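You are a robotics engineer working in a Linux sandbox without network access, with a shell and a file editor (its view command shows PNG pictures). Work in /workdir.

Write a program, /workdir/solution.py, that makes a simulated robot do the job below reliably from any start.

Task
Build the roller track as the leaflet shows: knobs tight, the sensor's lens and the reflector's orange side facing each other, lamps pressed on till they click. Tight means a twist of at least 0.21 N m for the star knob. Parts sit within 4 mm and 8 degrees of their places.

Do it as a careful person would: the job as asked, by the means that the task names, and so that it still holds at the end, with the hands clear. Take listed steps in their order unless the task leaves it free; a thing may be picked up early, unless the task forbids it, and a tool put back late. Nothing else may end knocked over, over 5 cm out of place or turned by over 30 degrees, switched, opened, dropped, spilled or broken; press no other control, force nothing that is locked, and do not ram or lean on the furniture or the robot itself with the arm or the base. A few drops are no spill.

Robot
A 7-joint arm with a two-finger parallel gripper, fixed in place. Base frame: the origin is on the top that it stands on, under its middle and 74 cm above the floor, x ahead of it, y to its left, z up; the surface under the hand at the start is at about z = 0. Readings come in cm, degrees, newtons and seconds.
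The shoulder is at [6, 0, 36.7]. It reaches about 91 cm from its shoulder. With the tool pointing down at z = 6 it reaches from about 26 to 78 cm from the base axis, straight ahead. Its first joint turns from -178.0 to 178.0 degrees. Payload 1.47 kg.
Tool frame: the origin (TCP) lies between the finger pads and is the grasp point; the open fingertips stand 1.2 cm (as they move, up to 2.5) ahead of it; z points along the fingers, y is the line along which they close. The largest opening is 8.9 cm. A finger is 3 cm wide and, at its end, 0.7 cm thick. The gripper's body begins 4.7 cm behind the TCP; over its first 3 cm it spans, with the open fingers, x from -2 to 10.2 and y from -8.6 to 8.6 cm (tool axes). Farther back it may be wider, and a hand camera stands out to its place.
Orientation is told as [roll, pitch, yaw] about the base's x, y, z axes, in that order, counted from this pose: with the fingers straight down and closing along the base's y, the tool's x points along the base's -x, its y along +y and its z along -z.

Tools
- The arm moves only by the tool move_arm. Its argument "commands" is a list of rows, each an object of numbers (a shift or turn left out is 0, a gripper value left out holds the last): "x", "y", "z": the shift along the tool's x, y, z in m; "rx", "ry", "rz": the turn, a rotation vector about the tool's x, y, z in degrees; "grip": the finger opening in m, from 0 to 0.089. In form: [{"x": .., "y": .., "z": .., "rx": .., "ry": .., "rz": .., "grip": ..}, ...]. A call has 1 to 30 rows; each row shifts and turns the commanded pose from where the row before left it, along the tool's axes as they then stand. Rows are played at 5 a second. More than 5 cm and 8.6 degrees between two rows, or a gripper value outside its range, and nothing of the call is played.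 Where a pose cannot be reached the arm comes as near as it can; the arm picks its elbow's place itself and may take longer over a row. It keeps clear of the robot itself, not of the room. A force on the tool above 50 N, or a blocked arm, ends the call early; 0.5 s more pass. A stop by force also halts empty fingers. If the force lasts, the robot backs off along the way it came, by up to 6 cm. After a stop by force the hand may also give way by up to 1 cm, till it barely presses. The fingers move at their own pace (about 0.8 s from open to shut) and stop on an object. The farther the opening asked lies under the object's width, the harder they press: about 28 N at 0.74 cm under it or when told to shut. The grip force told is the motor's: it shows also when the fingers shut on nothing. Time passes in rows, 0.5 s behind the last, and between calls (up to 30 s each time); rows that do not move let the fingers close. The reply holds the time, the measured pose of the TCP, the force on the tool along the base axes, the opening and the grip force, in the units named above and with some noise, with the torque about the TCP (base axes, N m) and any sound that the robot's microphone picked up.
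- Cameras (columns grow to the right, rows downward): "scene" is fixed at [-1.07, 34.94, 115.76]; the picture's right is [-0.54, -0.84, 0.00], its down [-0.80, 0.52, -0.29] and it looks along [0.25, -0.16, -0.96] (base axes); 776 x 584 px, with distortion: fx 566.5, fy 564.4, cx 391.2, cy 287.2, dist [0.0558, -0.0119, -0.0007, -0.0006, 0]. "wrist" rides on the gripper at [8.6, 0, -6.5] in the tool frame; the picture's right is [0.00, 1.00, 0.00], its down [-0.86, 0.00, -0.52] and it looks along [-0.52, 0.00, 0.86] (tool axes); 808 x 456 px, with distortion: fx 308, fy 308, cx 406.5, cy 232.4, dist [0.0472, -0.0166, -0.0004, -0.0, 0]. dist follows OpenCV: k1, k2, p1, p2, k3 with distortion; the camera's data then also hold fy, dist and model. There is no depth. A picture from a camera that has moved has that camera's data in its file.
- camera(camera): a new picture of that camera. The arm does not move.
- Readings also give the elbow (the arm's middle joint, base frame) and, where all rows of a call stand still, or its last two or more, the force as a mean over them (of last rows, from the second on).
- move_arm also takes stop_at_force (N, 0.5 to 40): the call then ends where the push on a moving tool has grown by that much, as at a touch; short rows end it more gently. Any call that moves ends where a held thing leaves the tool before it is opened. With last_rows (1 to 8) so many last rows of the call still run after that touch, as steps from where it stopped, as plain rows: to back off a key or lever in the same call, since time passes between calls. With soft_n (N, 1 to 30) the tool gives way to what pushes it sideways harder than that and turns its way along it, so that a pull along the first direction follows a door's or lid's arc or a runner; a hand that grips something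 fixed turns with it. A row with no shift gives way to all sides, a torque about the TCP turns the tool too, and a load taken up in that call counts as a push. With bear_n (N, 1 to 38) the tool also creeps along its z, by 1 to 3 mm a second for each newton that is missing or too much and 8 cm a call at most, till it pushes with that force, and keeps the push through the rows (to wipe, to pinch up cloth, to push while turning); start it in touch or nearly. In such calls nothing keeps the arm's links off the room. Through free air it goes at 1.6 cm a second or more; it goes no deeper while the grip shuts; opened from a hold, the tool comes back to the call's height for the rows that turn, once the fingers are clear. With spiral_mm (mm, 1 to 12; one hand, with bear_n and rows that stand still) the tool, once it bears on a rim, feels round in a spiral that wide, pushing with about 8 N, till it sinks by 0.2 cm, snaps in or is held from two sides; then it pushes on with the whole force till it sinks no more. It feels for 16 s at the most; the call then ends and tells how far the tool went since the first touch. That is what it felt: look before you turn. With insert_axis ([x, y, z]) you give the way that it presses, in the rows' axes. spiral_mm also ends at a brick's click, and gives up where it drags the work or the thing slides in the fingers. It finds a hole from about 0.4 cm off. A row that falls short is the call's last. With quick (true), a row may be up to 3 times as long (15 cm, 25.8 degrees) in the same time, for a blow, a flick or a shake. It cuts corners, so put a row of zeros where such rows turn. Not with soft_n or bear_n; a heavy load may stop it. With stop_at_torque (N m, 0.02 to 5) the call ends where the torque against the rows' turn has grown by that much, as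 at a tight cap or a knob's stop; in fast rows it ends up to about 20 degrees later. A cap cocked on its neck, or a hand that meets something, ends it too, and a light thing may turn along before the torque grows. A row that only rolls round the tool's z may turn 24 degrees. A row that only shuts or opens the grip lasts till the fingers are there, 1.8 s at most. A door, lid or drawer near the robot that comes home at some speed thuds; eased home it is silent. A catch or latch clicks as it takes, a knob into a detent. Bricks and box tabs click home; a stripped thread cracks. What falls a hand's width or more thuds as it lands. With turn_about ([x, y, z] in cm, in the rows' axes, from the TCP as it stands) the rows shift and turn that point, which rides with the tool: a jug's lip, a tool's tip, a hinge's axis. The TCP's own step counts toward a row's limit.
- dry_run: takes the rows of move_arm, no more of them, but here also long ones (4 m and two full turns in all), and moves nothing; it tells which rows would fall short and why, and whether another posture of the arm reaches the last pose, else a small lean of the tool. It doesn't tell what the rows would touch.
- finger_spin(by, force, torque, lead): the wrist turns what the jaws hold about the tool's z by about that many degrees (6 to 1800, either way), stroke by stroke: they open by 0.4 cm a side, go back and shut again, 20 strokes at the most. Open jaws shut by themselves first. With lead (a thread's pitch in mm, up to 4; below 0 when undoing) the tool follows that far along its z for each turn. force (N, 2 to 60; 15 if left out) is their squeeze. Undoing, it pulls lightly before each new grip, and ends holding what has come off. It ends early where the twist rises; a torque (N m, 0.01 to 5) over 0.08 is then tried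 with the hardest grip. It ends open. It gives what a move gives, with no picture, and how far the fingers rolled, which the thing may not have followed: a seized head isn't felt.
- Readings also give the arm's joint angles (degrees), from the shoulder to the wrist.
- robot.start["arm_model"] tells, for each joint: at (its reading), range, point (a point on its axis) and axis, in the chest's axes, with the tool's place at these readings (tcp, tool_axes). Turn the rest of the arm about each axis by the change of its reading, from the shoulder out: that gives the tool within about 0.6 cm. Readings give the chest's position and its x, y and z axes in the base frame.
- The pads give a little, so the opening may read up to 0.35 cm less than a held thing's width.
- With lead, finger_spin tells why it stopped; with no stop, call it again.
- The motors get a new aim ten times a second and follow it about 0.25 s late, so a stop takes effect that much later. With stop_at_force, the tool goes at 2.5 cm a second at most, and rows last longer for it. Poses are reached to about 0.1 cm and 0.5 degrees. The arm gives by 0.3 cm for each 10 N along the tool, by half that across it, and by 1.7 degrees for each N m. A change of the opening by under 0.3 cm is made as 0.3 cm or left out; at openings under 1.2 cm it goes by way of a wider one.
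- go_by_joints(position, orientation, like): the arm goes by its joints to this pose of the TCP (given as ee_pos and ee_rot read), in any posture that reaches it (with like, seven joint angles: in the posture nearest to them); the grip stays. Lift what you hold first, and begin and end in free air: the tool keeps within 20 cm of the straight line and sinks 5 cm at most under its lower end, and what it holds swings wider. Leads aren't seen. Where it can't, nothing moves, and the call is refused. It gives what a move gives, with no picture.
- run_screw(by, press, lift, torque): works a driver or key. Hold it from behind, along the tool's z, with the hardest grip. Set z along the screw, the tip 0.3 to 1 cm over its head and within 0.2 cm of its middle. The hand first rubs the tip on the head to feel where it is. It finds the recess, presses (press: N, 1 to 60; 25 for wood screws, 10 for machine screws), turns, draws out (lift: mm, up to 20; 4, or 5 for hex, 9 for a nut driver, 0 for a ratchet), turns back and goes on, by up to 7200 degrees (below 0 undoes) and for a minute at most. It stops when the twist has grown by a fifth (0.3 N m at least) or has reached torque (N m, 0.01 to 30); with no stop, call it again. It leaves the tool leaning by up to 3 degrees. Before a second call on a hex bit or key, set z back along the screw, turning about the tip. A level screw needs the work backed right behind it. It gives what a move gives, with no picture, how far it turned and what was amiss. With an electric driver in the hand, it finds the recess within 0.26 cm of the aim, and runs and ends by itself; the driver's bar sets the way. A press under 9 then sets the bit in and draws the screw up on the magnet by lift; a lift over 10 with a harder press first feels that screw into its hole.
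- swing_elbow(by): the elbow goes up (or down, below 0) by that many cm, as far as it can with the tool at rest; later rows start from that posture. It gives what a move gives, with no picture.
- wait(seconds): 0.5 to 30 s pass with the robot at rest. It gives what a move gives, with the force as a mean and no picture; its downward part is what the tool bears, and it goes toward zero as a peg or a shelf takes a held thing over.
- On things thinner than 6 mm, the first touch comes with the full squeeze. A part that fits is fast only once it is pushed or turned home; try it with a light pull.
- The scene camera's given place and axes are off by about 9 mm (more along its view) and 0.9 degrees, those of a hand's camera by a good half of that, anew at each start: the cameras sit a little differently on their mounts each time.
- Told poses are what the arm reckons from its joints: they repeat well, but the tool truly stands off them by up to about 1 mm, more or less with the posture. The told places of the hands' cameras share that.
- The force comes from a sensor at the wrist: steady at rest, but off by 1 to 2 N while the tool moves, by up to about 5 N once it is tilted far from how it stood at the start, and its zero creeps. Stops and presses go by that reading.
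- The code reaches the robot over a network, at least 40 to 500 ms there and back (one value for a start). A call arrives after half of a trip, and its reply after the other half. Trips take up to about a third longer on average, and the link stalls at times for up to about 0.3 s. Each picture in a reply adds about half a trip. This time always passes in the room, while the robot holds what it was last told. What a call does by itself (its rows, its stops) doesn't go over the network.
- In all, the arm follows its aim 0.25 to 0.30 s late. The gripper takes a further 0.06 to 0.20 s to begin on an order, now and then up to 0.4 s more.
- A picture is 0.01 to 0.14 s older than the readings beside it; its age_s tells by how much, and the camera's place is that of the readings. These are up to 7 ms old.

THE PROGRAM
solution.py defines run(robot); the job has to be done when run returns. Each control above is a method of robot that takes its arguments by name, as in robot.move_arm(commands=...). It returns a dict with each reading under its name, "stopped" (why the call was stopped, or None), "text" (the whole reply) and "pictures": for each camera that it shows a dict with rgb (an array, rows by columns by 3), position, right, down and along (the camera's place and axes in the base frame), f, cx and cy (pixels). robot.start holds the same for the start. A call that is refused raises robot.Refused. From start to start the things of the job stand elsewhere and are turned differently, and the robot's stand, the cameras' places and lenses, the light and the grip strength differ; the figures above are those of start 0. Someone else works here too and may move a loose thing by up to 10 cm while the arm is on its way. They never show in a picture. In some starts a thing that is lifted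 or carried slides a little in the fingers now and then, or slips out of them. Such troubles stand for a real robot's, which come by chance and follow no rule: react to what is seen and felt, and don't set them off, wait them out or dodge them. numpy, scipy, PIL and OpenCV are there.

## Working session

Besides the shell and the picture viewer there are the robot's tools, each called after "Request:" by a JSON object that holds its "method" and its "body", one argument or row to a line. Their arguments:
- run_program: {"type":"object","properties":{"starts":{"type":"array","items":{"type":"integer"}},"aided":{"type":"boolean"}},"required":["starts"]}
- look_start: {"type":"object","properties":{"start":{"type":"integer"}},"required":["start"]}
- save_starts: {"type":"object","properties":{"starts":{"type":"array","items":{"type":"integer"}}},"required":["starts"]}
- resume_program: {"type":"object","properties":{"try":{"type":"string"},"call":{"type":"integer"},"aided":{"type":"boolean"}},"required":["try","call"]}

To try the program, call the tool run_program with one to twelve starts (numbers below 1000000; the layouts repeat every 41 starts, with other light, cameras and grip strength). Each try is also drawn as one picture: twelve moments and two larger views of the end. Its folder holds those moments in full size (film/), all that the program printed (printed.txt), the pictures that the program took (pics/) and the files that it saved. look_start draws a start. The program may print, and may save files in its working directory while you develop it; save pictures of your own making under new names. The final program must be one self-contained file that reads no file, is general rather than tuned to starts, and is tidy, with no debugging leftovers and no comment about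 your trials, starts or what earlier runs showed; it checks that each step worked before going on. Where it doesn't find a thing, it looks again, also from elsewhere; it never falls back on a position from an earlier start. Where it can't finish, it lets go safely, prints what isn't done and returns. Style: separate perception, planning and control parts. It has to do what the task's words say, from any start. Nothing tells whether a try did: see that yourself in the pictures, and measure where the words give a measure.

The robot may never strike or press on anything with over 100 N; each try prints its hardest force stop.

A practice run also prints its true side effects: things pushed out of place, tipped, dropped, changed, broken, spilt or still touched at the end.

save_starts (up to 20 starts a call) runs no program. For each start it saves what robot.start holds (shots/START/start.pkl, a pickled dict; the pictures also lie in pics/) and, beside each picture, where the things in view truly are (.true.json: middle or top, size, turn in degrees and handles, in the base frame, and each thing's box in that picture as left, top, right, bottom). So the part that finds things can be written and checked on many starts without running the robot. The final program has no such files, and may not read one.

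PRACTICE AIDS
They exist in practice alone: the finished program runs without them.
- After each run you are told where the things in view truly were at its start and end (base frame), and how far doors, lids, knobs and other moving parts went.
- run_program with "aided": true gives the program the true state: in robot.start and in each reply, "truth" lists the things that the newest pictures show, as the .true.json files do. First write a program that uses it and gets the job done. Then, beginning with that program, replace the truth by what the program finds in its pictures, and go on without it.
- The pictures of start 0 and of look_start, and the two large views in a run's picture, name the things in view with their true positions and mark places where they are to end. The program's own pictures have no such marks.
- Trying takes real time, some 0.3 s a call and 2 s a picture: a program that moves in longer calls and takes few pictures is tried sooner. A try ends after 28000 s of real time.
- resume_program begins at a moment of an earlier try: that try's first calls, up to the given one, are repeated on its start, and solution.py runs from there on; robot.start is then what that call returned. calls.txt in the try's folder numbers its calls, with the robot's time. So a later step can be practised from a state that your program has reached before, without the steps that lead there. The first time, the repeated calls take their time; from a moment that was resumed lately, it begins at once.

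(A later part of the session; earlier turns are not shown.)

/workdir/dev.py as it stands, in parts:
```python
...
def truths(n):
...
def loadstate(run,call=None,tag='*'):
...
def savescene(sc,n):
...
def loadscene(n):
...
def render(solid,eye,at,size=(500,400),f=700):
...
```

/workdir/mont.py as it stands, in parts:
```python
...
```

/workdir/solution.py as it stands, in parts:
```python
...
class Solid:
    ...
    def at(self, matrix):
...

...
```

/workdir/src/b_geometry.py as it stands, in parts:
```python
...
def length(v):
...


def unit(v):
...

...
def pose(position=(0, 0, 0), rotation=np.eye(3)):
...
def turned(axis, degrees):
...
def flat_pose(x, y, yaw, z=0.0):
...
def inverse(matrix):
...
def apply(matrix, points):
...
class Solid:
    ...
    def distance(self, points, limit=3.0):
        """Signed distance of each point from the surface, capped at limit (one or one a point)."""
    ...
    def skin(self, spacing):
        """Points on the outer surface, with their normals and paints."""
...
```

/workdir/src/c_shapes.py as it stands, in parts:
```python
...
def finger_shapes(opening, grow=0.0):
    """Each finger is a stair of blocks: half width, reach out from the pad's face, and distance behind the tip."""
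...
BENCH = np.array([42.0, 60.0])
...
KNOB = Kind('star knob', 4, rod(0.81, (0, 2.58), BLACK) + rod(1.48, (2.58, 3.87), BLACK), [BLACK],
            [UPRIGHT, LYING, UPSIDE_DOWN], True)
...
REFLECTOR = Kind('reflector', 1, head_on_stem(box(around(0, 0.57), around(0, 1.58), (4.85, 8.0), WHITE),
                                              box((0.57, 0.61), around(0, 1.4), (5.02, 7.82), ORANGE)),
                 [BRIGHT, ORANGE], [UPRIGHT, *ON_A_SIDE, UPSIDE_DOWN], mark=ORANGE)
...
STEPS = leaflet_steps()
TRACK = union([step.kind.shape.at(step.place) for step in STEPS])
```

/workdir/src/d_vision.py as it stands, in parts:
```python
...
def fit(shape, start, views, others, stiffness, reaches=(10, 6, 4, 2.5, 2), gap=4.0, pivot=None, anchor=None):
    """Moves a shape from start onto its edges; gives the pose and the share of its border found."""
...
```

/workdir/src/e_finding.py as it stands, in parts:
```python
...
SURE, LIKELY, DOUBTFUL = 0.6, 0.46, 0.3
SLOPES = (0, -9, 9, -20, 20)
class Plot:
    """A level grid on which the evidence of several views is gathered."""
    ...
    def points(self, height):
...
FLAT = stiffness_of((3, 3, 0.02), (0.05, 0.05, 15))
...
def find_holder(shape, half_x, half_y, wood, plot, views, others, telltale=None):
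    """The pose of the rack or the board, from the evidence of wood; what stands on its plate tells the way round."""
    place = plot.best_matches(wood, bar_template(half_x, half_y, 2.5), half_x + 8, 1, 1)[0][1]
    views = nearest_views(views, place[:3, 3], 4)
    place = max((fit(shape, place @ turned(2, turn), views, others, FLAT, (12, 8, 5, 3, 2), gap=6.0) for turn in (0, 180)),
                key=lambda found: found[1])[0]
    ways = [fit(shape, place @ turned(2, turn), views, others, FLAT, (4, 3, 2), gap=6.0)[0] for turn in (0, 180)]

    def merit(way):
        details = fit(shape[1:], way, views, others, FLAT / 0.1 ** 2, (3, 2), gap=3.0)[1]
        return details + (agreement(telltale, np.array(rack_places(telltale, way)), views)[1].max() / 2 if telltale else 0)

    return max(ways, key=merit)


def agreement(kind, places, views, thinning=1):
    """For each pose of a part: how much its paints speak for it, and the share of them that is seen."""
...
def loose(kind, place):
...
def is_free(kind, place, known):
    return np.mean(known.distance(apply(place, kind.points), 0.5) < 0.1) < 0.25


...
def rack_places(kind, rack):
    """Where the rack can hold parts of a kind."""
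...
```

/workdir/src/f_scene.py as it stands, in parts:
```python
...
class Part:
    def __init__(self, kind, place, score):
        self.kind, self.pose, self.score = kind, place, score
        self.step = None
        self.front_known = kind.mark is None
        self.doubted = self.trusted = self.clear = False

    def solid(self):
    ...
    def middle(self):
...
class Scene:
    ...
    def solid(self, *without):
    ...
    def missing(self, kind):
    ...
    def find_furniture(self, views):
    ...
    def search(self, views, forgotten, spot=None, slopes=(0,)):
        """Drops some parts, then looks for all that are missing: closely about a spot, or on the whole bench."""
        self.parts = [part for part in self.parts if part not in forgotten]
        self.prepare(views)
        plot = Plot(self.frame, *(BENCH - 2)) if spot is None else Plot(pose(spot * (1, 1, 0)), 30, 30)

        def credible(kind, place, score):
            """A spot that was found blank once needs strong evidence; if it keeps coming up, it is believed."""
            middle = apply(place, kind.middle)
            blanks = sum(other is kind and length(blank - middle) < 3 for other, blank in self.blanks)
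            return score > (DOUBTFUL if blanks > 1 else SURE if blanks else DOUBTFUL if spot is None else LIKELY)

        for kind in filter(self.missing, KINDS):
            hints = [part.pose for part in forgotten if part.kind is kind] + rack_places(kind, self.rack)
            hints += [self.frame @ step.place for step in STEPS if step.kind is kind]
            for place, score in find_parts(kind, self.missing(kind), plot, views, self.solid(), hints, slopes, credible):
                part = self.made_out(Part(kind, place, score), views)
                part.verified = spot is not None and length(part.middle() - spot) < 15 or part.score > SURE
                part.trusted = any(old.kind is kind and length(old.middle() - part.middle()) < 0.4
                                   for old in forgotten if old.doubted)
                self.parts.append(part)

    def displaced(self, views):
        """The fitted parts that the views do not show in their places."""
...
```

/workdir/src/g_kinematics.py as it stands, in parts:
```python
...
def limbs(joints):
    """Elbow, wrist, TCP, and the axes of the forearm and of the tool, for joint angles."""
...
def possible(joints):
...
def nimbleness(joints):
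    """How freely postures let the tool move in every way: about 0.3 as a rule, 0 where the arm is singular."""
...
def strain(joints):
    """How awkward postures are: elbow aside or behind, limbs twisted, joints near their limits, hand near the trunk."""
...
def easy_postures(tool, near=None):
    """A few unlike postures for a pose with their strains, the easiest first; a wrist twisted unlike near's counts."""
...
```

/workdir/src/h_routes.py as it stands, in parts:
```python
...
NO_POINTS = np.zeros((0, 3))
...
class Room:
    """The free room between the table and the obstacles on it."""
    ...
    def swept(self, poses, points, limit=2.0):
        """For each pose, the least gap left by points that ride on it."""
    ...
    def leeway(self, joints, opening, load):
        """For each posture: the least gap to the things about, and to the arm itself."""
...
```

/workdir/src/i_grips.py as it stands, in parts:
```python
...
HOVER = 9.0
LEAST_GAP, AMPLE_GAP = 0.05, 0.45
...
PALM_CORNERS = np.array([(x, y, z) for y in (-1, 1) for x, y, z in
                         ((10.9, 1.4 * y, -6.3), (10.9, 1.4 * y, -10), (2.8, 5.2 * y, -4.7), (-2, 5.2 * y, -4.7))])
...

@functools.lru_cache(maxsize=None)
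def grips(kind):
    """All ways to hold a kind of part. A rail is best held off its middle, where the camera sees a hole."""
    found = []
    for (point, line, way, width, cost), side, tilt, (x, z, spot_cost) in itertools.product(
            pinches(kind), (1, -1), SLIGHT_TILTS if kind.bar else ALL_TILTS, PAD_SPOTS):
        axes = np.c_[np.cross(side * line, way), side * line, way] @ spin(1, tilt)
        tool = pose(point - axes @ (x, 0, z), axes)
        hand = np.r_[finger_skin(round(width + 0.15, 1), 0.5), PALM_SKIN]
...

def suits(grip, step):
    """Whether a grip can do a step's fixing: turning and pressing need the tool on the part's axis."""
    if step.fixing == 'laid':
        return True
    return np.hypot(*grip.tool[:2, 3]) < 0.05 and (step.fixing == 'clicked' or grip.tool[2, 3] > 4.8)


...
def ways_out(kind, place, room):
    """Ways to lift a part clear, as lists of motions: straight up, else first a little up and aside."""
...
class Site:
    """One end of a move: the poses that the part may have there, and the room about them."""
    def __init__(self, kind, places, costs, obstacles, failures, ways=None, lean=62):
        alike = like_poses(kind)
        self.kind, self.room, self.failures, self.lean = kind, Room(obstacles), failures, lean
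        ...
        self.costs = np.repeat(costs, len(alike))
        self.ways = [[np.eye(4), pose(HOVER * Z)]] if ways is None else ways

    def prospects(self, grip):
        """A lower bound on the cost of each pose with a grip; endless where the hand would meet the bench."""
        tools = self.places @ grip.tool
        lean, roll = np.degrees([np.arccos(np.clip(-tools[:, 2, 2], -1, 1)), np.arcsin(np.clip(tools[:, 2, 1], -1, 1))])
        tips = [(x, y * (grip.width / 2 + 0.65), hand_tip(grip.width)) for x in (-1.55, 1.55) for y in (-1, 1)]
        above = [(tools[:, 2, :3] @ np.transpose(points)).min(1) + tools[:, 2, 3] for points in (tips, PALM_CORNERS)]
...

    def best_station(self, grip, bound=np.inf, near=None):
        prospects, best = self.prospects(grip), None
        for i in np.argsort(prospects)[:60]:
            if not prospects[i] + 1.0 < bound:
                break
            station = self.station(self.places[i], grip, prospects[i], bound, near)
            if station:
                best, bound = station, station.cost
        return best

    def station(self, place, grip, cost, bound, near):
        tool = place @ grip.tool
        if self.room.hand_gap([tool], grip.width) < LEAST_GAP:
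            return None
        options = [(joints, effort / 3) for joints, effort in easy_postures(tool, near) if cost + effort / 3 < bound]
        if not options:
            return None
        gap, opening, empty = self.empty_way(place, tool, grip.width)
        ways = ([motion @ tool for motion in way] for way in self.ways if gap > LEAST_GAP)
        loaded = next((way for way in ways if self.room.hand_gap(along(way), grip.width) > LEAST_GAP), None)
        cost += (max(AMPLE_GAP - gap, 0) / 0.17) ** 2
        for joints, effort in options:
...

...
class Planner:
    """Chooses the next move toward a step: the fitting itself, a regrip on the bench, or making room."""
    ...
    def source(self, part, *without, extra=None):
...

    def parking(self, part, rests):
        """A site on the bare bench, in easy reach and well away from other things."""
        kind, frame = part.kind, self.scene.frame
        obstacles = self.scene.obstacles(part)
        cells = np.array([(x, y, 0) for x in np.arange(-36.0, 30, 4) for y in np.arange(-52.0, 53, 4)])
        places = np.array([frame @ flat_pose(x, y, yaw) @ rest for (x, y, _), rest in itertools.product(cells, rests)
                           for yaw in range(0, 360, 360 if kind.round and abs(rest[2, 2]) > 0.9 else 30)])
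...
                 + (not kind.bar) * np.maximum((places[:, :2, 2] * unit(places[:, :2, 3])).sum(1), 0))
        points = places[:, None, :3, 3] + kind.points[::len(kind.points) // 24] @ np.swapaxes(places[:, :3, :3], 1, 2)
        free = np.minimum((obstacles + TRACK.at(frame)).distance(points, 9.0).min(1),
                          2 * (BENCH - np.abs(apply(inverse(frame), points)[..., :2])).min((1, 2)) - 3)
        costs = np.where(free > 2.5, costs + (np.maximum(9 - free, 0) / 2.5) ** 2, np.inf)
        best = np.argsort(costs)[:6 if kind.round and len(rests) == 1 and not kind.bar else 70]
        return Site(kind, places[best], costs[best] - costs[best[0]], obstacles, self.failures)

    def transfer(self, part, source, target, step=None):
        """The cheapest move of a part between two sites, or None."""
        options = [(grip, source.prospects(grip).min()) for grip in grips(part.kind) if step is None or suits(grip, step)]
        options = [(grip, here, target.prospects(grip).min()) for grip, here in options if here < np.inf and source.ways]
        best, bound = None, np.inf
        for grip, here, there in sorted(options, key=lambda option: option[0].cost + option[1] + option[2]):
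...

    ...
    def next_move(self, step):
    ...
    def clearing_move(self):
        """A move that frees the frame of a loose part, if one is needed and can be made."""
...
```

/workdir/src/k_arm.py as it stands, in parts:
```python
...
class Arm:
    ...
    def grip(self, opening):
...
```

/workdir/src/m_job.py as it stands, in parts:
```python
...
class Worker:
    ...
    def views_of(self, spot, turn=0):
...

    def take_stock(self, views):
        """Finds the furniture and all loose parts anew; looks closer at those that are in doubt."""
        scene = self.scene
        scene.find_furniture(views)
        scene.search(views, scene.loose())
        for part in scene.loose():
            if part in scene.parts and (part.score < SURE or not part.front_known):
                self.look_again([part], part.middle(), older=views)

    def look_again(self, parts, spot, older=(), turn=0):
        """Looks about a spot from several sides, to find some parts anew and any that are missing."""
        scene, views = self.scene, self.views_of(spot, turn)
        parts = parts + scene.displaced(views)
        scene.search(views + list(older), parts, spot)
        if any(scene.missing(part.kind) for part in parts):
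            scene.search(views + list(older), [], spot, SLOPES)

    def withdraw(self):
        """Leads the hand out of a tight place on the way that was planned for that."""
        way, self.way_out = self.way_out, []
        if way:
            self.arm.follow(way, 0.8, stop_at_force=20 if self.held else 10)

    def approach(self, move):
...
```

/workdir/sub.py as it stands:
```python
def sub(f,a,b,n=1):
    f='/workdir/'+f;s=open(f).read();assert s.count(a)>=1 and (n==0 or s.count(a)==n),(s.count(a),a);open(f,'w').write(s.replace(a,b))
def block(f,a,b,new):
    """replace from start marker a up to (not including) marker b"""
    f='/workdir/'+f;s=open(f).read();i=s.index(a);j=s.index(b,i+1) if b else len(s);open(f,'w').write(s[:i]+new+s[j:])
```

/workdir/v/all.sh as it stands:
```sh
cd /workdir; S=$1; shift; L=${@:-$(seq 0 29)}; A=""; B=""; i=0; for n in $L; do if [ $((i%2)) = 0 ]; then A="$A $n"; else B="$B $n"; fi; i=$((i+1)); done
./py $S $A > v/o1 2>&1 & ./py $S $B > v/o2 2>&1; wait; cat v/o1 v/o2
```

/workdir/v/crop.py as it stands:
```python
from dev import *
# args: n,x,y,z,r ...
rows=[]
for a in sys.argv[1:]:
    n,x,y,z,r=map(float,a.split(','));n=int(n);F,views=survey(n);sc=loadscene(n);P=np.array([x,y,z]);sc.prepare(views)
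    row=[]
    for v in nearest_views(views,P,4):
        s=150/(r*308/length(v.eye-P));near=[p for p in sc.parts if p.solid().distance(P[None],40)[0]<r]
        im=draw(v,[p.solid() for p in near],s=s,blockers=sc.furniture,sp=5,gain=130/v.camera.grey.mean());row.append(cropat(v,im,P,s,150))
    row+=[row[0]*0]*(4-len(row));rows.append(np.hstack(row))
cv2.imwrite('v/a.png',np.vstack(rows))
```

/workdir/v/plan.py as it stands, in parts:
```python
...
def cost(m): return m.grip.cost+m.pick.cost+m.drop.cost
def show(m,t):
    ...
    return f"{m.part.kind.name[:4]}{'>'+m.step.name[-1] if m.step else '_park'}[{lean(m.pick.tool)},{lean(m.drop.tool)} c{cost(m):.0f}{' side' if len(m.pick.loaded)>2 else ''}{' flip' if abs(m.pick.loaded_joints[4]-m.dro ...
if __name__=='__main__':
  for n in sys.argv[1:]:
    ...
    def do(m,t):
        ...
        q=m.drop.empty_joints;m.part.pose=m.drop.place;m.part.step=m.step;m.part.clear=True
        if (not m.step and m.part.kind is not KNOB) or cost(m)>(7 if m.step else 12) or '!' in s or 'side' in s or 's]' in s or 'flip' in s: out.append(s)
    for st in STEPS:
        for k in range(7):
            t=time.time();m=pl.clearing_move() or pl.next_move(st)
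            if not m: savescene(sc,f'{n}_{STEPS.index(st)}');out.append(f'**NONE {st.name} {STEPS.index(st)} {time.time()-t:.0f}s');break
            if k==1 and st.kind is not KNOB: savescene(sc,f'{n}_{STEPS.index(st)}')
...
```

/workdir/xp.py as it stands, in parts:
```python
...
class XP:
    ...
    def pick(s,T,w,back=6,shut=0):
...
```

View /workdir/v/a.png

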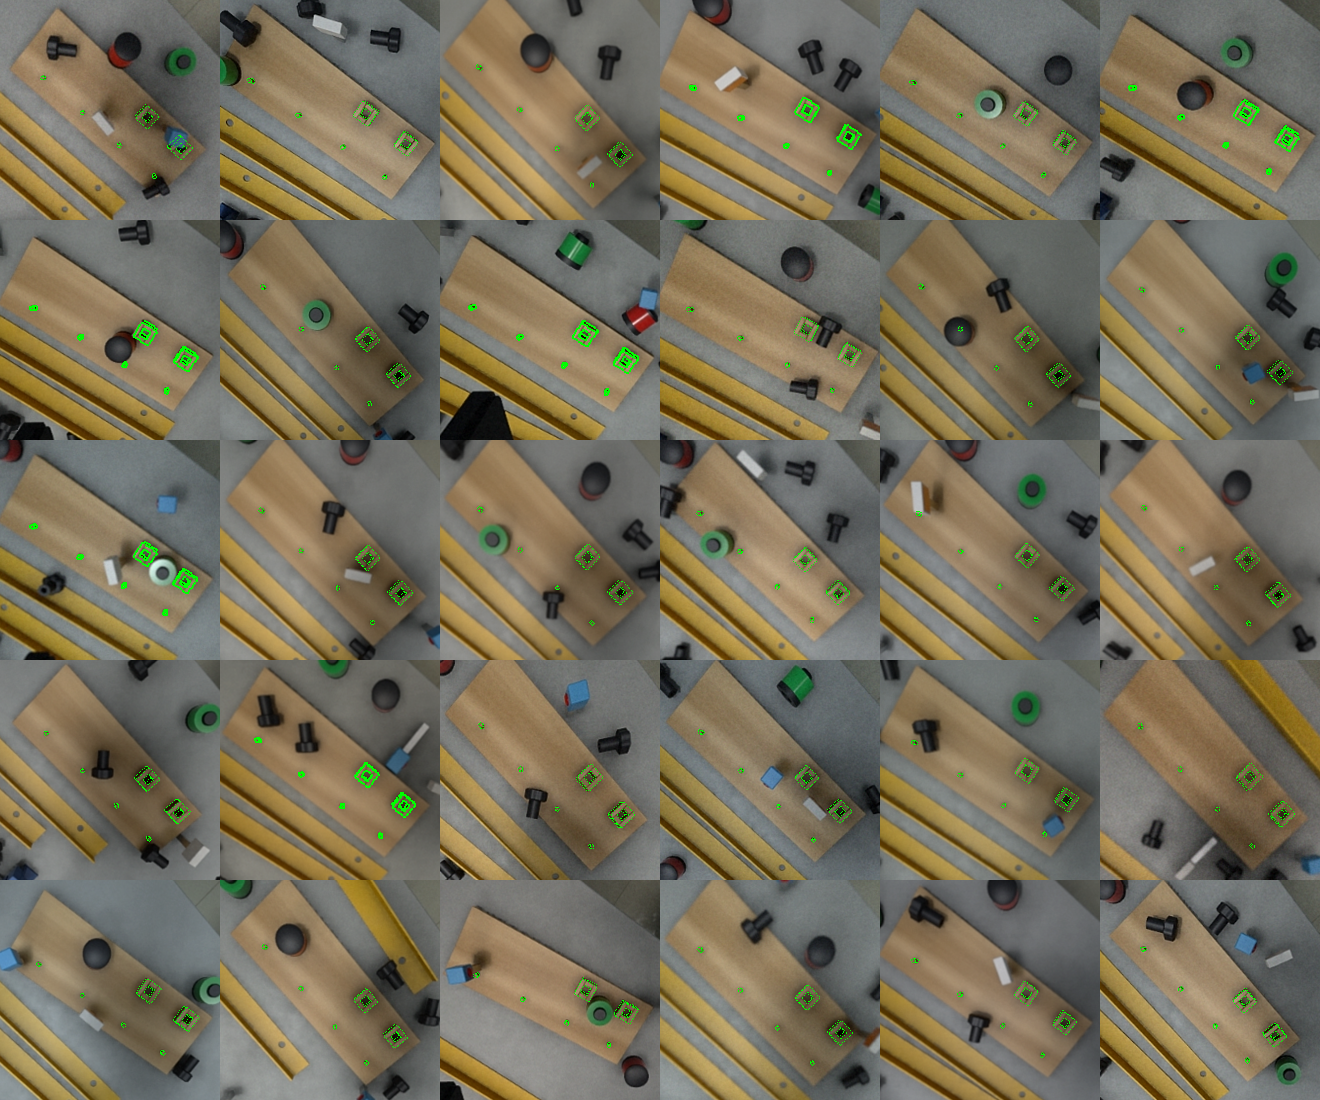

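```bash
cd /workdir; python3 - <<'EOF'
from sub import *
sub('src/e_finding.py','''    ways = [fit(shape, place @ turned(2, turn), views, others, FLAT, (4, 3, 2), gap=6.0)[0] for turn in (0, 180)]

    def merit(way):
        details = fit(shape[1:], way, views, others, FLAT / 0.1 ** 2, (3, 2), gap=3.0)[1]
        return details + (agreement(telltale, np.array(rack_places(telltale, way)), views)[1].max() / 2 if telltale else 0)

    return max(ways, key=merit)
''','''    ways = [fit(shape, place @ flat_pose(shift, 0, turn), views, others, FLAT, (6, 4, 3, 2), gap=6.0)
            for turn in (0, 180) for shift in (0, -2.1, 2.1, -4.2, 4.2)]

    def merit(way, score):
        score += fit(shape[1:], way, views, others, FLAT / 0.1 ** 2, (3, 2), gap=3.0)[1]
        return score + (agreement(telltale, np.array(rack_places(telltale, way)), views)[1].max() / 2 if telltale else 0)

    return max(ways, key=lambda way: merit(*way))[0]
''')
sub('src/f_scene.py','self.doubted = self.trusted = self.clear = False','self.verified = self.doubted = self.trusted = self.clear = False')
block('src/m_job.py','    def take_stock','    def withdraw','''    def take_stock(self, views):
        """Finds the furniture and all loose parts anew; looks closer at those that are in doubt."""
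        scene = self.scene
        scene.find_furniture(views)
        scene.search(views, scene.loose())
        for _ in range(12):
            part = next((part for part in scene.loose() if not part.verified), None)
            if part is None:
                break
            self.look_again([part], part.middle(), older=views)
            if scene.missing(part.kind):
                scene.blanks.append((part.kind, part.middle()))
                scene.search(views, [])

    def look_again(self, parts, spot, older=(), turn=0):
        """Looks about a spot from several sides, to find some parts anew and any that are missing."""
        scene, views = self.scene, self.views_of(spot, turn)
        parts = parts + scene.displaced(views)
        scene.search(views + list(older), parts, spot)
        if any(scene.missing(part.kind) for part in parts) and not older:
            scene.search(views, [], spot, SLOPES)

''')
sub('src/f_scene.py','''                part.verified = spot is not None and length(part.middle() - spot) < 15 or part.score > SURE
''','''                part.verified = (part.score > SURE and part.front_known) or (spot is not None and length(part.middle() - spot) < 15)
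''')
EOF
bash v/all.sh v/det.py | sort -n
```

```text
0 end st .47(.4) | sensor .53(.2) 21s
1 end st .72(.4) | red la .60(?[ 38 -10   2]) 17s
2 end st .47(.4) | red la .60(?[ 43 -36   3]) 27s
3 end st .56(.2) 21s
4 green  .60(?[  1 -49   3]) | star k .51(?[-26 -13   2]) 18s
5  17s
6 steel  .66(.4) | star k .58(.7) 18s
7 end st .57(.0) 20s
8  14s
9 reflec .27(?[ 13 -29   2]) LOST[([ 16, -31,   4])] 28s
10  18s
11 brake  .35(.1) | end st .56(.1) | sensor .54(.1) 23s
12 green  .55(?[ 26 -31   3]) 15s
13  18s
14 end st .38(.1) | reflec .55(.1) 23s
15 green  ** | star k .71(.4) 16s
16 end st .43(.0) 25s
17 guide  .59(.1) | end st .47(.1) | red la .67(?[ 38 -40   2]) | star k .57(.6) 34s
18 end st .52(.1) 22s
19 brake  .41(.2) | end st .59(.1) 21s
20 end st .56(.1) | red la .82(?[ 54 -37   2]) | reflec .59(.0) 17s
21 sensor .53(.1) 19s
22 end st .50(.2) | sensor .54(?[ 23 -38   5]) | red la .57(?[ 30 -14   2]) 19s
23 end st .49(.2) | sensor .49(.1) 23s
24 end st .49(.1) 24s
25 end st .51(.1) | red la .69(?[ 42 -29   3]) | reflec .50(.1) 21s
26 steel  .55(.6) 20s
27 end st .31(.4) | steel  .58(.1) | reflec .52(.1) 25s
28 end st .49(.2) 15s
29 reflec .59(.1) 16s
```

```bash
cd /workdir; python3 - <<'EOF'
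from sub import *
sub('src/e_finding.py','''    return np.mean(known.distance(apply(place, kind.points), 0.5) < 0.1) < 0.25
''','''    """Whether a pose is not taken by the known things; the underside may well touch them."""
    return np.mean(known.distance(apply(place, kind.points[kind.normals @ place[2, :3] > -0.5]), 0.5) < 0.1) < 0.3
''')
EOF
bash v/all.sh v/det.py 15 17 25 12 | sort -n
cat > v/fixscenes.py <<'EOF'
from dev import *
# replace the two wrong offline detections by better-known poses, for planner tests
sc=loadscene(9);d,s2=loadstate('027_start9',100,'advance');r=[p for p in s2.parts if p.kind is REFLECTOR][0];[p for p in sc.parts if p.kind is REFLECTOR][0].pose=r.pose;savescene(sc,9)
for n in (4,):
    sc=loadscene(n);print([(apply(inverse(sc.frame),p.middle()).round(1),round(float(p.score),2)) for p in sc.loose(KNOB)],[apply(inverse(sc.frame),x['centre']).round(1) for x in truths(n) if 'knob' in x['name']])
    sc=loadscene('4_0');print([(apply(inverse(sc.frame),p.middle()).round(1),round(float(p.score),2)) for p in sc.loose(KNOB)])
ims=[]
for n in range(30):
    sc=loadscene(n);F=sc.frame;so=sc.solid().at(inverse(F));so=so[so.half[:,2]<40]
    im=render(so,(-1,0,400),(0,0,0),(330,200),1050);cv2.putText(im,str(n),(2,14),0,.5,(0,0,0),2);ims.append(im)
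cv2.imwrite('v/a.png',np.vstack([np.hstack(ims[5*r:5*r+5]) for r in range(6)]))
EOF
./py v/fixscenes.py
```

```text
12 green  .55(?[ 26 -31   3]) 15s
15 star k .71(.4) 14s
17 guide  .59(.1) | end st .47(.1) | red la .67(?[ 38 -40   2]) | star k .57(.6) 31s
25 end st .51(.1) | red la .69(?[ 42 -29   3]) | reflec .50(.1) 20s
[(array([-21.4, -38.6,   1.5]), 0.93), (array([ 17.8, -16.9,   1.5]), 0.87), (array([-4. , -5.8,  1.5]), 0.83), (array([-41.7, -36.1,   1.7]), 0.51)] [array([-21.4, -38.6,   1.5]), array([-4.1, -5.8,  1.5]), array([ 17.7, -16.8,   1.5])]
[(array([-21.4, -38.6,   1.5]), 0.93), (array([ 17.8, -16.9,   1.5]), 0.87), (array([  4.5, -17.7,   1.5]), 0.72), (array([-4. , -5.8,  1.5]), 0.83)]
```

View /workdir/v/a.png

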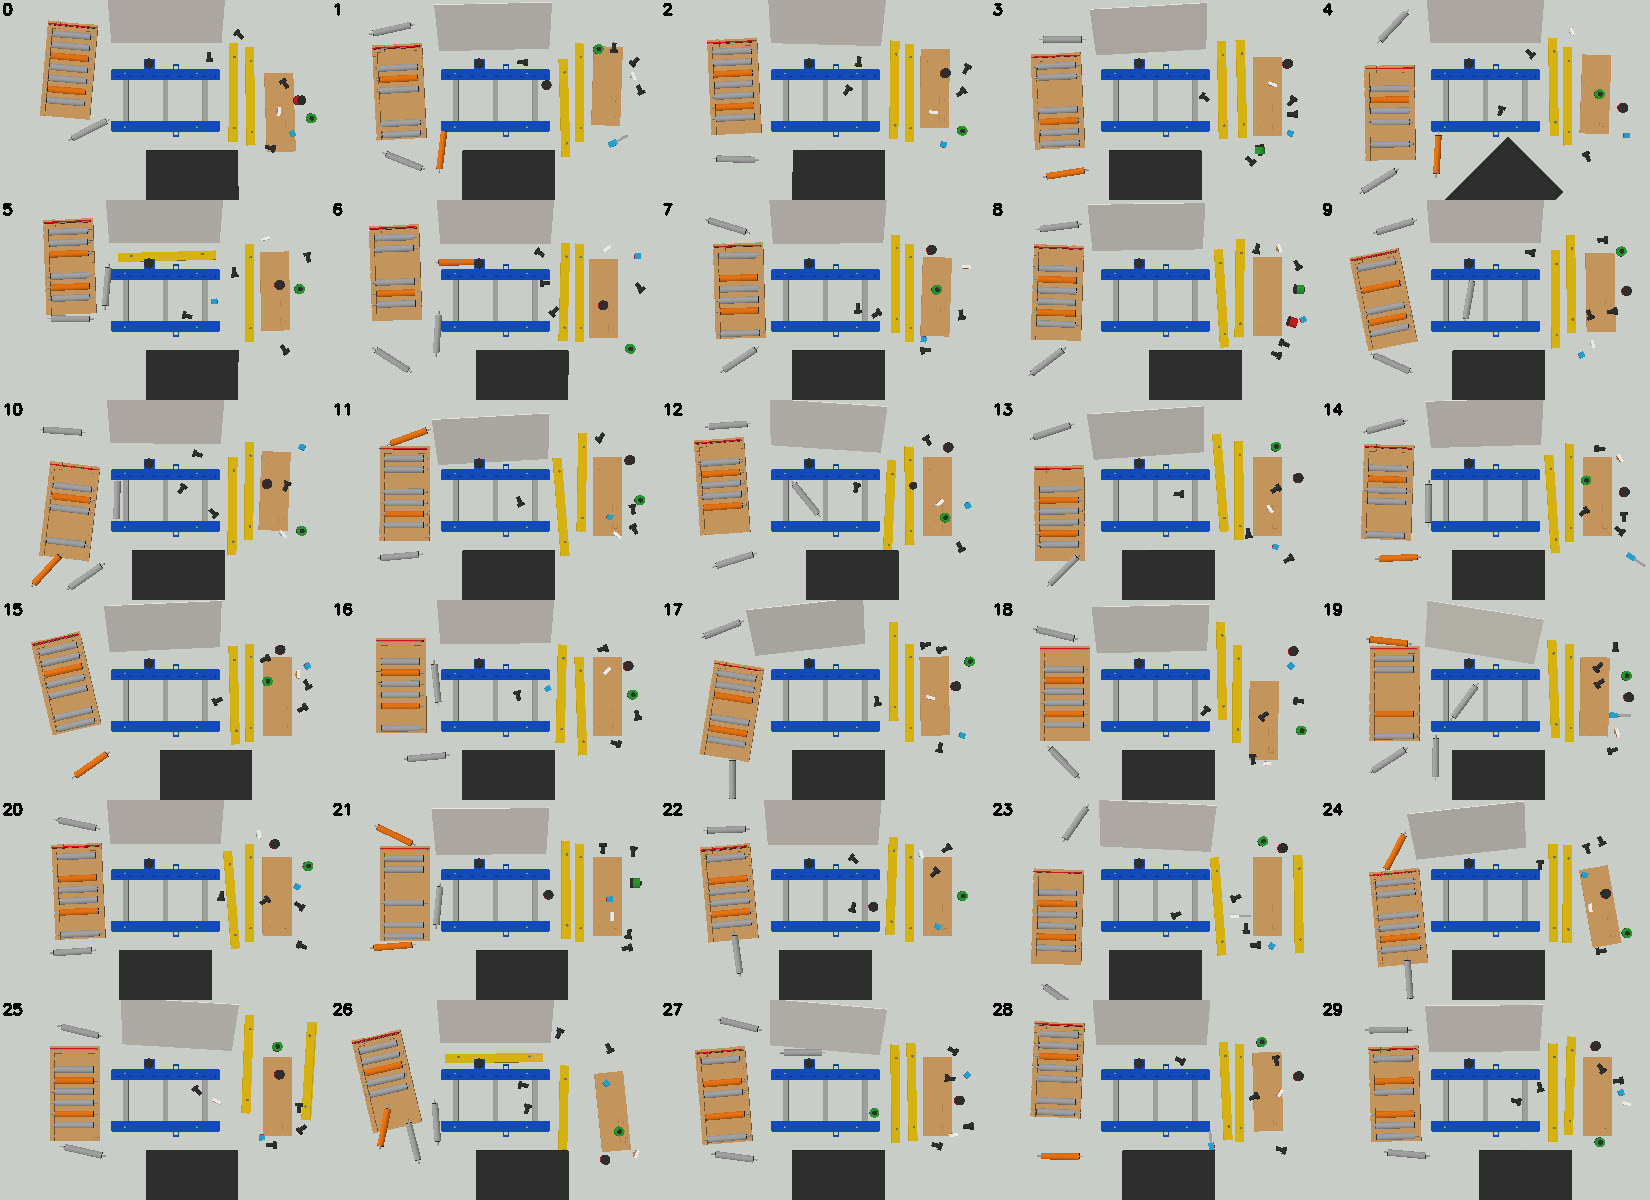

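```bash
cd /workdir; cp v/scene4_0.pkl /tmp/s4.pkl; rm v/scene*_*.pkl; ./py - <<'EOF'
from dev import *
os.system('cp /tmp/s4.pkl v/scenex.pkl');a=loadscene('x');sc=loadscene(4);k=[p for p in sc.loose(KNOB) if p.score<.55][0];k.pose=[p for p in a.loose(KNOB) if abs(p.score-.72)<.02][0].pose;savescene(sc,4)
EOF
python3 - <<'EOF'
from sub import *
sub('v/plan.py','''            t=time.time();m=pl.clearing_move() or pl.next_move(st)
''','''            t=time.time();signal.alarm(25)
            try: m=pl.clearing_move() or pl.next_move(st)
            except TimeoutError: m=None;stop=True
            signal.alarm(0)
''')
sub('v/plan.py',"if __name__=='__main__':","import signal\ndef _to(*a): raise TimeoutError\nsignal.signal(signal.SIGALRM,_to)\nif __name__=='__main__':")
sub('v/plan.py',"    for st in STEPS:\n","    stop=False\n    for st in STEPS:\n        if stop: break\n")
sub('v/plan.py',"(not m.step and m.part.kind is not KNOB) or cost(m)>(7 if m.step else 12) or '!' in s or 'side' in s or 's]' in s or 'flip' in s","(not m.step and m.part.kind is not KNOB) or cost(m)>(8 if m.step else 14) or '!' in s or 's]' in s")
EOF
timeout 570 bash v/all.sh v/plan.py | sort -n
```

```text
(no output)
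```

```bash
cd /workdir; sleep 100; cat v/o1 v/o2 | sort -n; pgrep -f plan.py
```

```text
0  25 moves 22s
1 red _park[0,0 c2] star_park[50,40 c11 flip]!NOROUTE1!NOROUTE2 sens_park[41,50 c15 flip] 27 moves 32s
2 star_park[10,0 c2 17s] 26 moves 32s
3 gree_park[50,40 c10] 25 moves 13s
5 guid_park[0,0 c4 side] sens_park[0,0 c1] 27 moves 20s
7 star_park[50,40 c13 17s] star_park[40,0 c15] 25 moves 28s
9 stee_park[10,0 c1 side] 24 moves 11s
11 **NONE roller 1 0 25s 0 moves 25s
13  23 moves 15s
15 star_park[36,60 c21] 23 moves 19s
17 **NONE roller 1 0 25s 0 moves 25s
19 **NONE roller 1 0 25s 0 moves 25s
21 **NONE roller 1 0 25s 0 moves 25s
23 refl_park[0,0 c1] refl>r[50,40 c13 flip] 27 moves 30s
25 refl_park[0,0 c1 20s] star_park[41,50 c13]!NOROUTE2 25 moves 35s
27 stee_park[0,0 c0 7s] gree_park[0,0 c4] **NONE roller 6 5 3s star_park[31,60 c17] 25 moves 30s
29 star_park[0,0 c3 10s] star_park[31,60 c21] 25 moves 26s
```

```bash
cd /workdir; pkill -f plan.py; python3 - <<'EOF'
from sub import *
sub('v/plan.py','''            do(m,t)
''','''            signal.alarm(20)
            try: do(m,t)
            except TimeoutError: out.append('SLOWROUTE '+show(m,0));stop=True;break
            signal.alarm(0)
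''')
EOF
timeout 400 bash v/all.sh v/plan.py 4 6 8 10 12 14 16 18 20 22 24 26 28 | sort -n
```

```text
(no output)
```

```bash
cd /workdir; pkill -f plan.py; cat v/o1 v/o2; cat > /tmp/t.py <<'EOF'
import faulthandler;faulthandler.dump_traceback_later(40,exit=True)
import sys,runpy;sys.argv=['v/plan.py','4'];runpy.run_path('v/plan.py',run_name='__main__')
EOF
./py /tmp/t.py 2>&1 | head -20
```

```text
Timeout (0:00:40)!
Thread 0x00007f585ed4d780 (most recent call first):
  File "/workdir/src/b_geometry.py", line 140 in distance
  File "/workdir/src/i_grips.py", line 185 in parking
  File "/workdir/src/i_grips.py", line 212 in <genexpr>
  File "/workdir/src/i_grips.py", line 212 in put_aside
  File "/workdir/src/i_grips.py", line 233 in make_room
  File "/workdir/src/i_grips.py", line 248 in clearing_move
  File "v/plan.py", line 26 in <module>
  File "<frozen runpy>", line 88 in _run_code
  File "<frozen runpy>", line 98 in _run_module_code
  File "<frozen runpy>", line 294 in run_path
  File "/tmp/t.py", line 2 in <module>
```

```bash
cd /workdir; python3 - <<'EOF'
from sub import *
sub('src/i_grips.py','''        self.ways = [[np.eye(4), pose(HOVER * Z)]] if ways is None else ways

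    def prospects(self, grip):
        """A lower bound on the cost of each pose with a grip; endless where the hand would meet the bench."""
        tools = self.places @ grip.tool
''','''        self.ways = [[np.eye(4), pose(HOVER * Z)]] if ways is None else ways
        self.stations = {}

    def prospects(self, grip):
        """A lower bound on the cost of each pose with a grip; endless where the hand would meet the bench."""
        tools = self.places @ grip.tool
''')
block('src/i_grips.py','    def best_station','    def station','''    def best_station(self, grip, bound=np.inf, near=None):
        prospects, best = self.prospects(grip), None
        order = np.argsort(prospects)[:60]
        order = order[prospects[order] + 1.0 < bound]
        if len(order):
            order = order[self.room.swept(self.places[order] @ grip.tool, hand_corners(grip.width), 0.5) > LEAST_GAP]
        for i in order:
            if not prospects[i] + 1.0 < bound:
                break
            station = self.station(self.places[i], grip, prospects[i], bound, near)
            if station:
                best, bound = station, station.cost
        return best

    def any_station(self):
        """Some place and way to take the part here, or None."""
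        options = sorted(grips(self.kind), key=lambda grip: grip.cost + self.prospects(grip).min()) if self.ways else []
        return next(filter(None, map(self.best_station, options)), None)

''')
sub('src/i_grips.py','''        self.stations = {}
''','')
sub('src/i_grips.py','''def suits(grip''','''@functools.lru_cache(maxsize=None)
def hand_corners(width):
    """A few points of the hand, opened to go about a width, for a first quick test of the room."""
    opening = round(max(width + 0.75, 1.4), 1)
    return np.r_[finger_shapes(opening)[:6].skin(1.7)[0], PALM_CORNERS]


def suits(grip''')
block('src/i_grips.py','    def parking','    def transfer','''    def parking(self, part, rests):
        """A site on the bare bench, in easy reach and well away from other things."""
        kind, frame = part.kind, self.scene.frame
        obstacles, plot = self.scene.obstacles(part), Plot(frame, *BENCH)
        cells = plot.cells[::2, ::2]
        taken = (obstacles + TRACK.at(frame)).distance(apply(frame, cells[:, :, None] + np.outer((0.5, 7.0), Z)), 0.8) < 0.7
        free = np.minimum(ndimage.distance_transform_edt(~taken.any(2)), 2 * (BENCH - np.abs(cells[..., :2])).min(2) - 3)
        turns = np.array([turned(2, yaw) @ rest for rest in rests
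                          for yaw in range(0, 360, 360 if kind.round and abs(rest[2, 2]) > 0.9 else 30)])
        places = np.repeat(turns[None], cells[::3, ::3, 0].size, 0)
        places[..., :3, 3] += cells[::3, ::3].reshape(-1, 1, 3)
        places = places.reshape(-1, 4, 4)
        points = places[:, None, :3, 3] + kind.points[::len(kind.points) // 24] @ np.swapaxes(places[:, :3, :3], 1, 2)
        free = ndimage.map_coordinates(free, np.moveaxis(points[..., :2] + BENCH, -1, 0), order=1).min(1)
        places = frame @ places
        costs = (((length(places[:, :2, 3]) - 48) / 11) ** 2 + length(places[:, :3, 3] - part.middle()) / 25
                 + (not kind.bar) * np.maximum(dot(places[:, :2, 2], unit(places[:, :2, 3])), 0))
        costs = np.where(free > 2.5, costs + (np.maximum(9 - free, 0) / 2.5) ** 2, np.inf)
        best = np.argsort(costs)[:10 if len(turns) == 1 else 70]
        return Site(kind, places[best], costs[best] - costs[best[0]], obstacles, self.failures)

''')
EOF
cat > v/pick.py <<'EOF'
from dev import *
for n in sys.argv[1:]:
    sc=loadscene(n);pl=Planner(sc);out=[];t0=time.time()
    for p in sc.parts:
        t=time.time();src=pl.source(p);s=src.any_station()
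        if not s:
            alone=Site(p.kind,[p.pose],[0.],sc.obstacles(*sc.parts),[],ways_out(p.kind,p.pose,Room(sc.obstacles(*sc.parts)))).any_station()
            out.append(f"{p.kind.name[:6]}{apply(inverse(sc.frame),p.middle()).round().astype(int)}{'' if src.ways else ' noway'}{' (by parts)' if alone else ' FURNITURE'} {time.time()-t:.0f}s")
    print(n,' | '.join(out),f'{time.time()-t0:.0f}s',flush=True)
EOF
timeout 500 bash v/all.sh v/pick.py | sort -n
```

```text
0 steel [25 36  2] (by parts) 3s 8s
1  6s
2 steel [19 35  2] (by parts) 3s 5s
3 steel [13 37  2] (by parts) 3s 4s
4 star k[  5 -18   1] (by parts) 0s 2s
5 steel [26 37  2] (by parts) 3s 5s
6 steel [24 38  2] (by parts) 3s | star k[  7 -19   2] noway FURNITURE 10s 14s
7  2s
8  2s
9  3s
10  6s
11 steel [16 35  2] (by parts) 3s 5s
12 guide [  2 -32   1] noway (by parts) 18s 22s
13  2s
14  1s
15 steel [20 41  2] (by parts) 4s 6s
16  1s
17 steel [ 9 33  2] (by parts) 5s 6s
18  2s
19 brake [22 37  1] (by parts) 1s | steel [16 35  2] (by parts) 4s 5s
20  1s
21 steel [16 35  2] (by parts) 3s 6s
22  2s
23  1s
24 steel [ 7 34  2] (by parts) 3s 5s
25  1s
26 steel [20 44  2] (by parts) 5s 8s
27 steel [18  9  1] FURNITURE 1s 2s
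28 steel [25 36  2] (by parts) 3s | sensor[-15 -21   1] FURNITURE 1s 6s
29  2s
```

```bash
cd /workdir; cat > v/r3.py <<'EOF'
from dev import *
ims=[]
for n,P,e in [(6,(7,-19,2),(-14,-8,30)),(27,(18,9,1),(-5,25,35)),(28,(-15,-21,1),(10,-25,25)),(19,(22,37,1),(10,15,35)),(4,(5,-18,1),(-14,-8,30)),(12,(2,-32,1),(10,-15,35))]:
    sc=loadscene(n);so=sc.solid().at(inverse(sc.frame));im=render(so,np.add(P,e),P,(400,300),550);cv2.putText(im,str(n),(2,14),0,.5,(0,0,0),2);ims.append(im)
cv2.imwrite('v/a.png',np.vstack([np.hstack(ims[:3]),np.hstack(ims[3:])]))
EOF
./py v/r3.py; cp v/a.png v/a1.png; ./py v/crop.py 6,39.6,-4.8,1.5,7 27,50.6,17.5,1.2,14; ./py -c "
import cv2,numpy as np
cv2.imwrite('v/a.png',np.vstack([cv2.imread('v/a1.png'),cv2.imread('v/a.png')]))"
```

```text
(no output)
```

View /workdir/v/a.png

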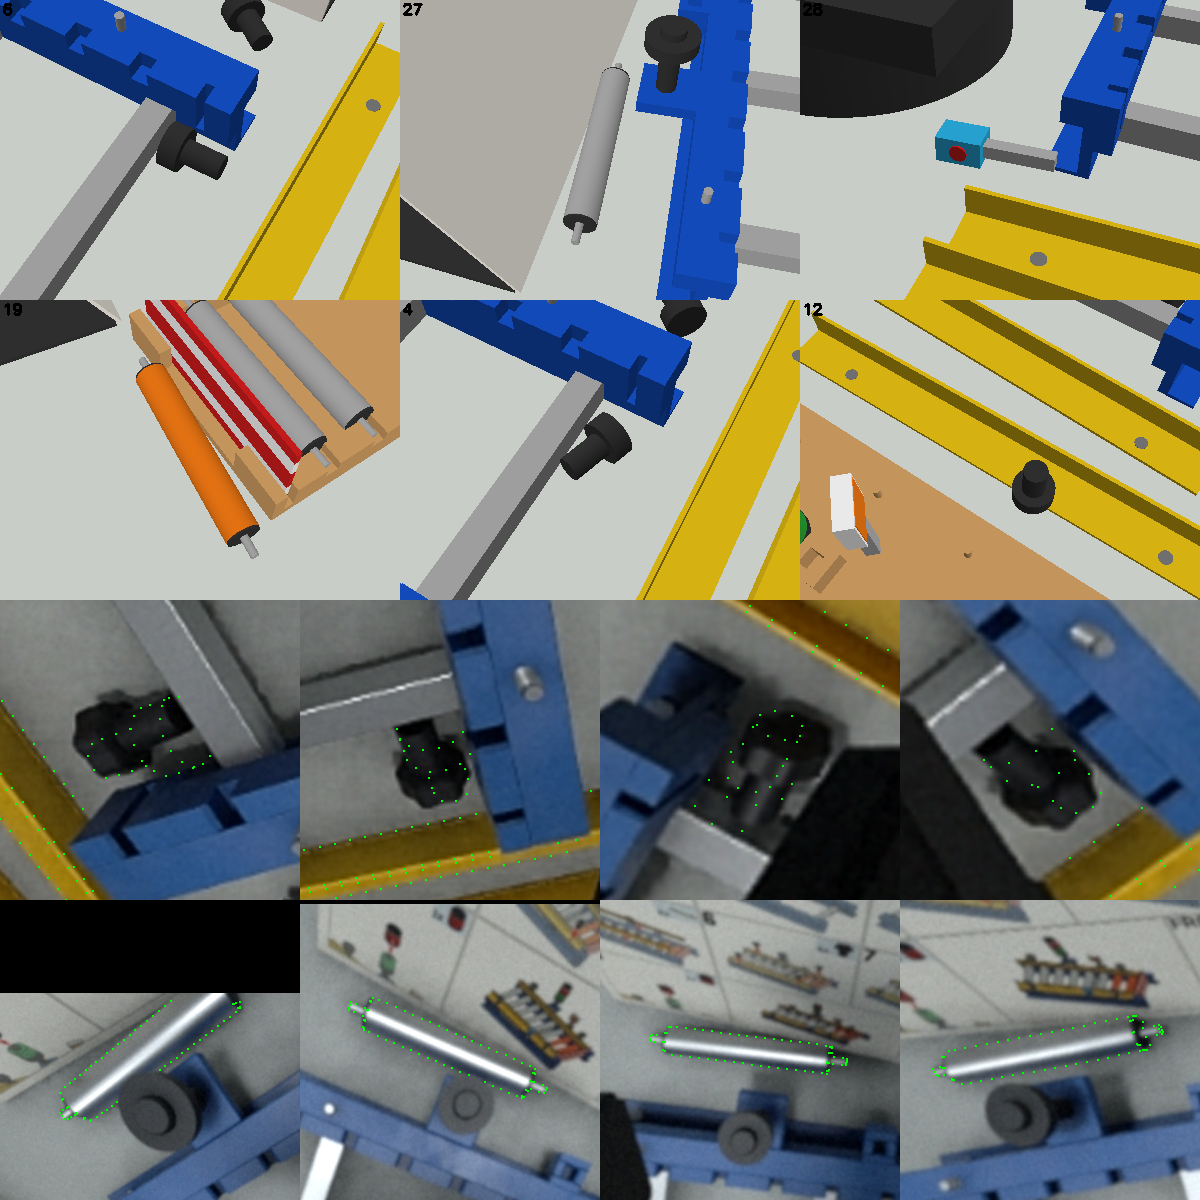

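```bash
cd /workdir; grep -h -B5 "slipped" runs/020_*/log.txt runs/027_*/log.txt | cut -c1-215 | grep -v refit; sed -n '227,230p' runs/027_start0/calls.txt | cut -c1-200; grep -B6 -A4 "did not close" runs/027_start0/log.txt | cut -c1-200;  grep -B4 -A4 "not where" runs/027_start9/log.txt | cut -c1-200
```

```text
   271 #140  ADVANCE roller 6
   271 #140   MOVE steel roller at [-23.2  41.1   1.2] -> roller 6 lean 0,0 cost 0.3,0.2,0.5 op 4.3,3.2 ways 2
   283 #146    grasped w 2.44
   285 #147        move_arm {'stop_at_force': 15} [-23.11  41.05   5.68] w 0.0 F [0.2, 0.1, 0.4] stopped in row 5: the held thing left the tool; the commanded pose is now the measured one [] [] 
   285 #147  SETBACK the steel roller slipped out of the fingers []
--
   461 #237  ADVANCE far guide rail
   461 #237   MOVE guide rail at [  0.8 -25.1   1.2] -> far guide rail lean 12,12 cost 5.6,3.4,1.5 op 1.4,1.5 ways 2
   472 #242    grasped w 0.27
   474 #243        move_arm {'stop_at_force': 15} [ 12.76 -22.75   7.38] w 0.0 F [-0.3, 0.0, -0.3] stopped in row 7: the held thing left the tool; the commanded pose is now the measured one [] [] 
   474 #243  SETBACK the guide rail slipped out of the fingers []
--
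   824 #342    grasped w 3.04
   833 #346    held score 0.56 shift [ 0.03 -0.01  0.07] turn [ 0.1  -0.93 -0.08] err [-0.1  -0.02 -0.19]
   835 #348    held score 0.73 shift [ 0.04 -0.01  0.01] turn [ 0.13  1.88 -0.11] err [-0.   -0.06 -0.21]
   838 #349        move_arm {'stop_at_force': 10} [ 21.37 -29.2    6.7 ] w 0.0 F [0.0, 0.2, 1.0] stopped in row 7: the held thing left the tool; the commanded pose is now the measured one [] [] 
   838 #349  SETBACK the star knob slipped out of the fingers []
--
   405 #221  ADVANCE end stop
   405 #221   MOVE end stop at [28.  35.2  4.3] -> end stop lean 12,12 cost 0.0,1.1,0.4 op 2.2,2.2 ways 2
   419 #228    grasped w 0.4
   422 #229        move_arm {'stop_at_force': 15} [27.97 34.88 14.04] w 0.0 F [0.3, 0.7, 0.0] stopped in row 12: the held thing left the tool; the commanded pose is now the measured on [] [] 
   422 #229  SETBACK the end stop slipped out of the fingers []
--
   180 #97   ADVANCE roller 2
   180 #97    MOVE steel roller at [-11.3  36.2   2.4] -> roller 2 lean 10,0 cost 0.3,1.1,0.5 op 3.2,3.2 ways 2
   190 #102    grasped w 2.47
   193 #103        move_arm {'stop_at_force': 15} [-11.68  36.09  10.23] w 0.0 F [0.0, -0.3, 0.2] stopped in row 11: the held thing left the tool; the commanded pose is now the measured on [] [] 
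   193 #103  SETBACK the steel roller slipped out of the fingers []
227 417.2 s move_arm
228 419.1 s move_arm
229 422.2 s move_arm
230 423.4 s move_arm
   546 #299    lowered, above 0.51
   555 #300        move_arm {'bear_n': 10, 'spiral_mm': 4} [-7.95  6.87  9.2 ] w 0.33 F [-0.3, 1.6, 0.7] stopped in row 2: it sank and bears again, or is held from two sides; the commanded pose i [] [
   560 #303    refit leave guide rail score 0.9 moved [0.16 0.71] err [ 0.09 -0.04 -0.03]
   560 #303  ADVANCE star knob 1
   560 #303   MOVE star knob at [ 16.5 -16.6   1.5] -> [  6. -28.   1.] lean 0,0 cost 0.3,1.3,0.1 op 4.8,4.8 ways 2
   565 #306    refit approach star knob score 0.56 moved [0.14 0.53] 
   572 #309  SETBACK the fingers did not close on the star knob [('star knob', array([ 16.4, -16.5,   1.5]))]
   576 #310   look_again ['star knob'] [ 16.43 -16.54   1.48]
   590 #322    search 5 views cpu 0.75 [('star knob', [17.6, -25.3, 1.5], -0.0, 0.77)]  []
   590 #322  ADVANCE star knob 1
   590 #322   MOVE star knob at [ 17.6 -25.3   1.5] -> [ 16. -32.   0.] lean 31,60 cost 0.7,3.6,7.8 op 4.8,4.8 ways 2
  1556 #503  ADVANCE reflector
  1556 #503   MOVE reflector at [-16.2 -40.1   4. ] -> reflector lean 0,0 cost 0.0,0.1,1.5 op 5.0,5.0 ways 2
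  1565 #509    refit approach reflector score 0.38 moved [0.05 1.31] err [ 0.04 -0.04  0.  ]
  1565 #509    refit strays sensor score 0.0 moved [0.04 0.01] 
  1565 #509  SETBACK the sensor is not where it was [('sensor', array([-20.5, -35.9,   4. ]))]
  1565 #509   look_again ['sensor'] [-20.47 -35.92   3.98]
  1587 #524    DISPLACED ['end stop']
  1587 #524    search 5 views cpu 1.09 [('end stop', [0.3, -18.6, 6.6], 1.0, 0.79), ('sensor', [-32.4, -41.6, 0.9], 0.0, 0.8)]  []
  1587 #524  ADVANCE end stop
```

```bash
cd /workdir; grep -E "MOVE star" runs/027_start1/log.txt | head -3 | cut -c1-200; cat > v/rt.py <<'EOF'
from dev import *
d,sc=loadstate('027_start1',331,'advance');pl=Planner(sc);m=pl.next_move(STEPS[11])
print(d['joints'].round(),m.pick.empty_joints.round(),m.pick.loaded_joints.round(),m.drop.loaded_joints.round(),m.pick.tool[:3,3],m.drop.tool[:3,3])
for q in (d['joints'],m.pick.empty_joints,m.drop.loaded_joints): print(strain(q),limbs(q)[0],limbs(q)[1],Room(sc.obstacles()).leeway(q[None],4.8,NO_POINTS),possible(q),nimbleness(q))
print([(c.round(),round(float(e),1)) for c,e in easy_postures(m.pick.tool)])
EOF
./py v/rt.py
```

```text
   150 #86    MOVE star knob at [ 14.5 -10.3   1.5] -> [-31.  42.   1.] lean 10,0 cost 2.2,3.4,0.1 op 2.8,3.4 ways 2
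   624 #330   MOVE star knob at [-32.1  39.9   1.5] -> [-32.  40.   0.] lean 50,40 cost 0.7,7.1,3.4 op 4.8,4.8 ways 2
   626 #331   MOVE star knob at [-32.1  39.9   1.5] -> [-32.  40.   0.] lean 50,40 cost 0.7,7.1,3.4 op 4.8,4.8 ways 2
[ 110.   30. -116.  158. -138.  -46. -131.] [-109.  -24. -143.  140. -116.   50.  148.] [-109.  -24. -143.  140. -116.   50.  148.] [88. 52.  3. 74. 11. 92. 17.] [-0.54 47.05  3.22] [ 0.2  49.65  4.08]
4.748020701118898 [ 6.01 13.52 63.22] [30.73 -0.77 42.77] (array([3.]), array([7.16])) True 0.27685439362040387
3.9730007641132294 [ 8.04 16.07 61.67] [-4.29 32.21 33.02] (array([2.89]), array([24.88])) True 0.40652817397640273
0.01899742923559533 [ 6.48 26.33 50.58] [ 5.86 58.55 36.65] (array([3.]), array([31.34])) True 0.3205430289952601
[(array([  87.,   39.,   22.,  134., -125.,   54.,  160.]), 2.2), (array([-104.,  -43., -149.,  134., -127.,   60.,  156.]), 5.0), (array([  49.,   62.,   55.,  137., -138.,   80.,  140.]), 6.1)]
```

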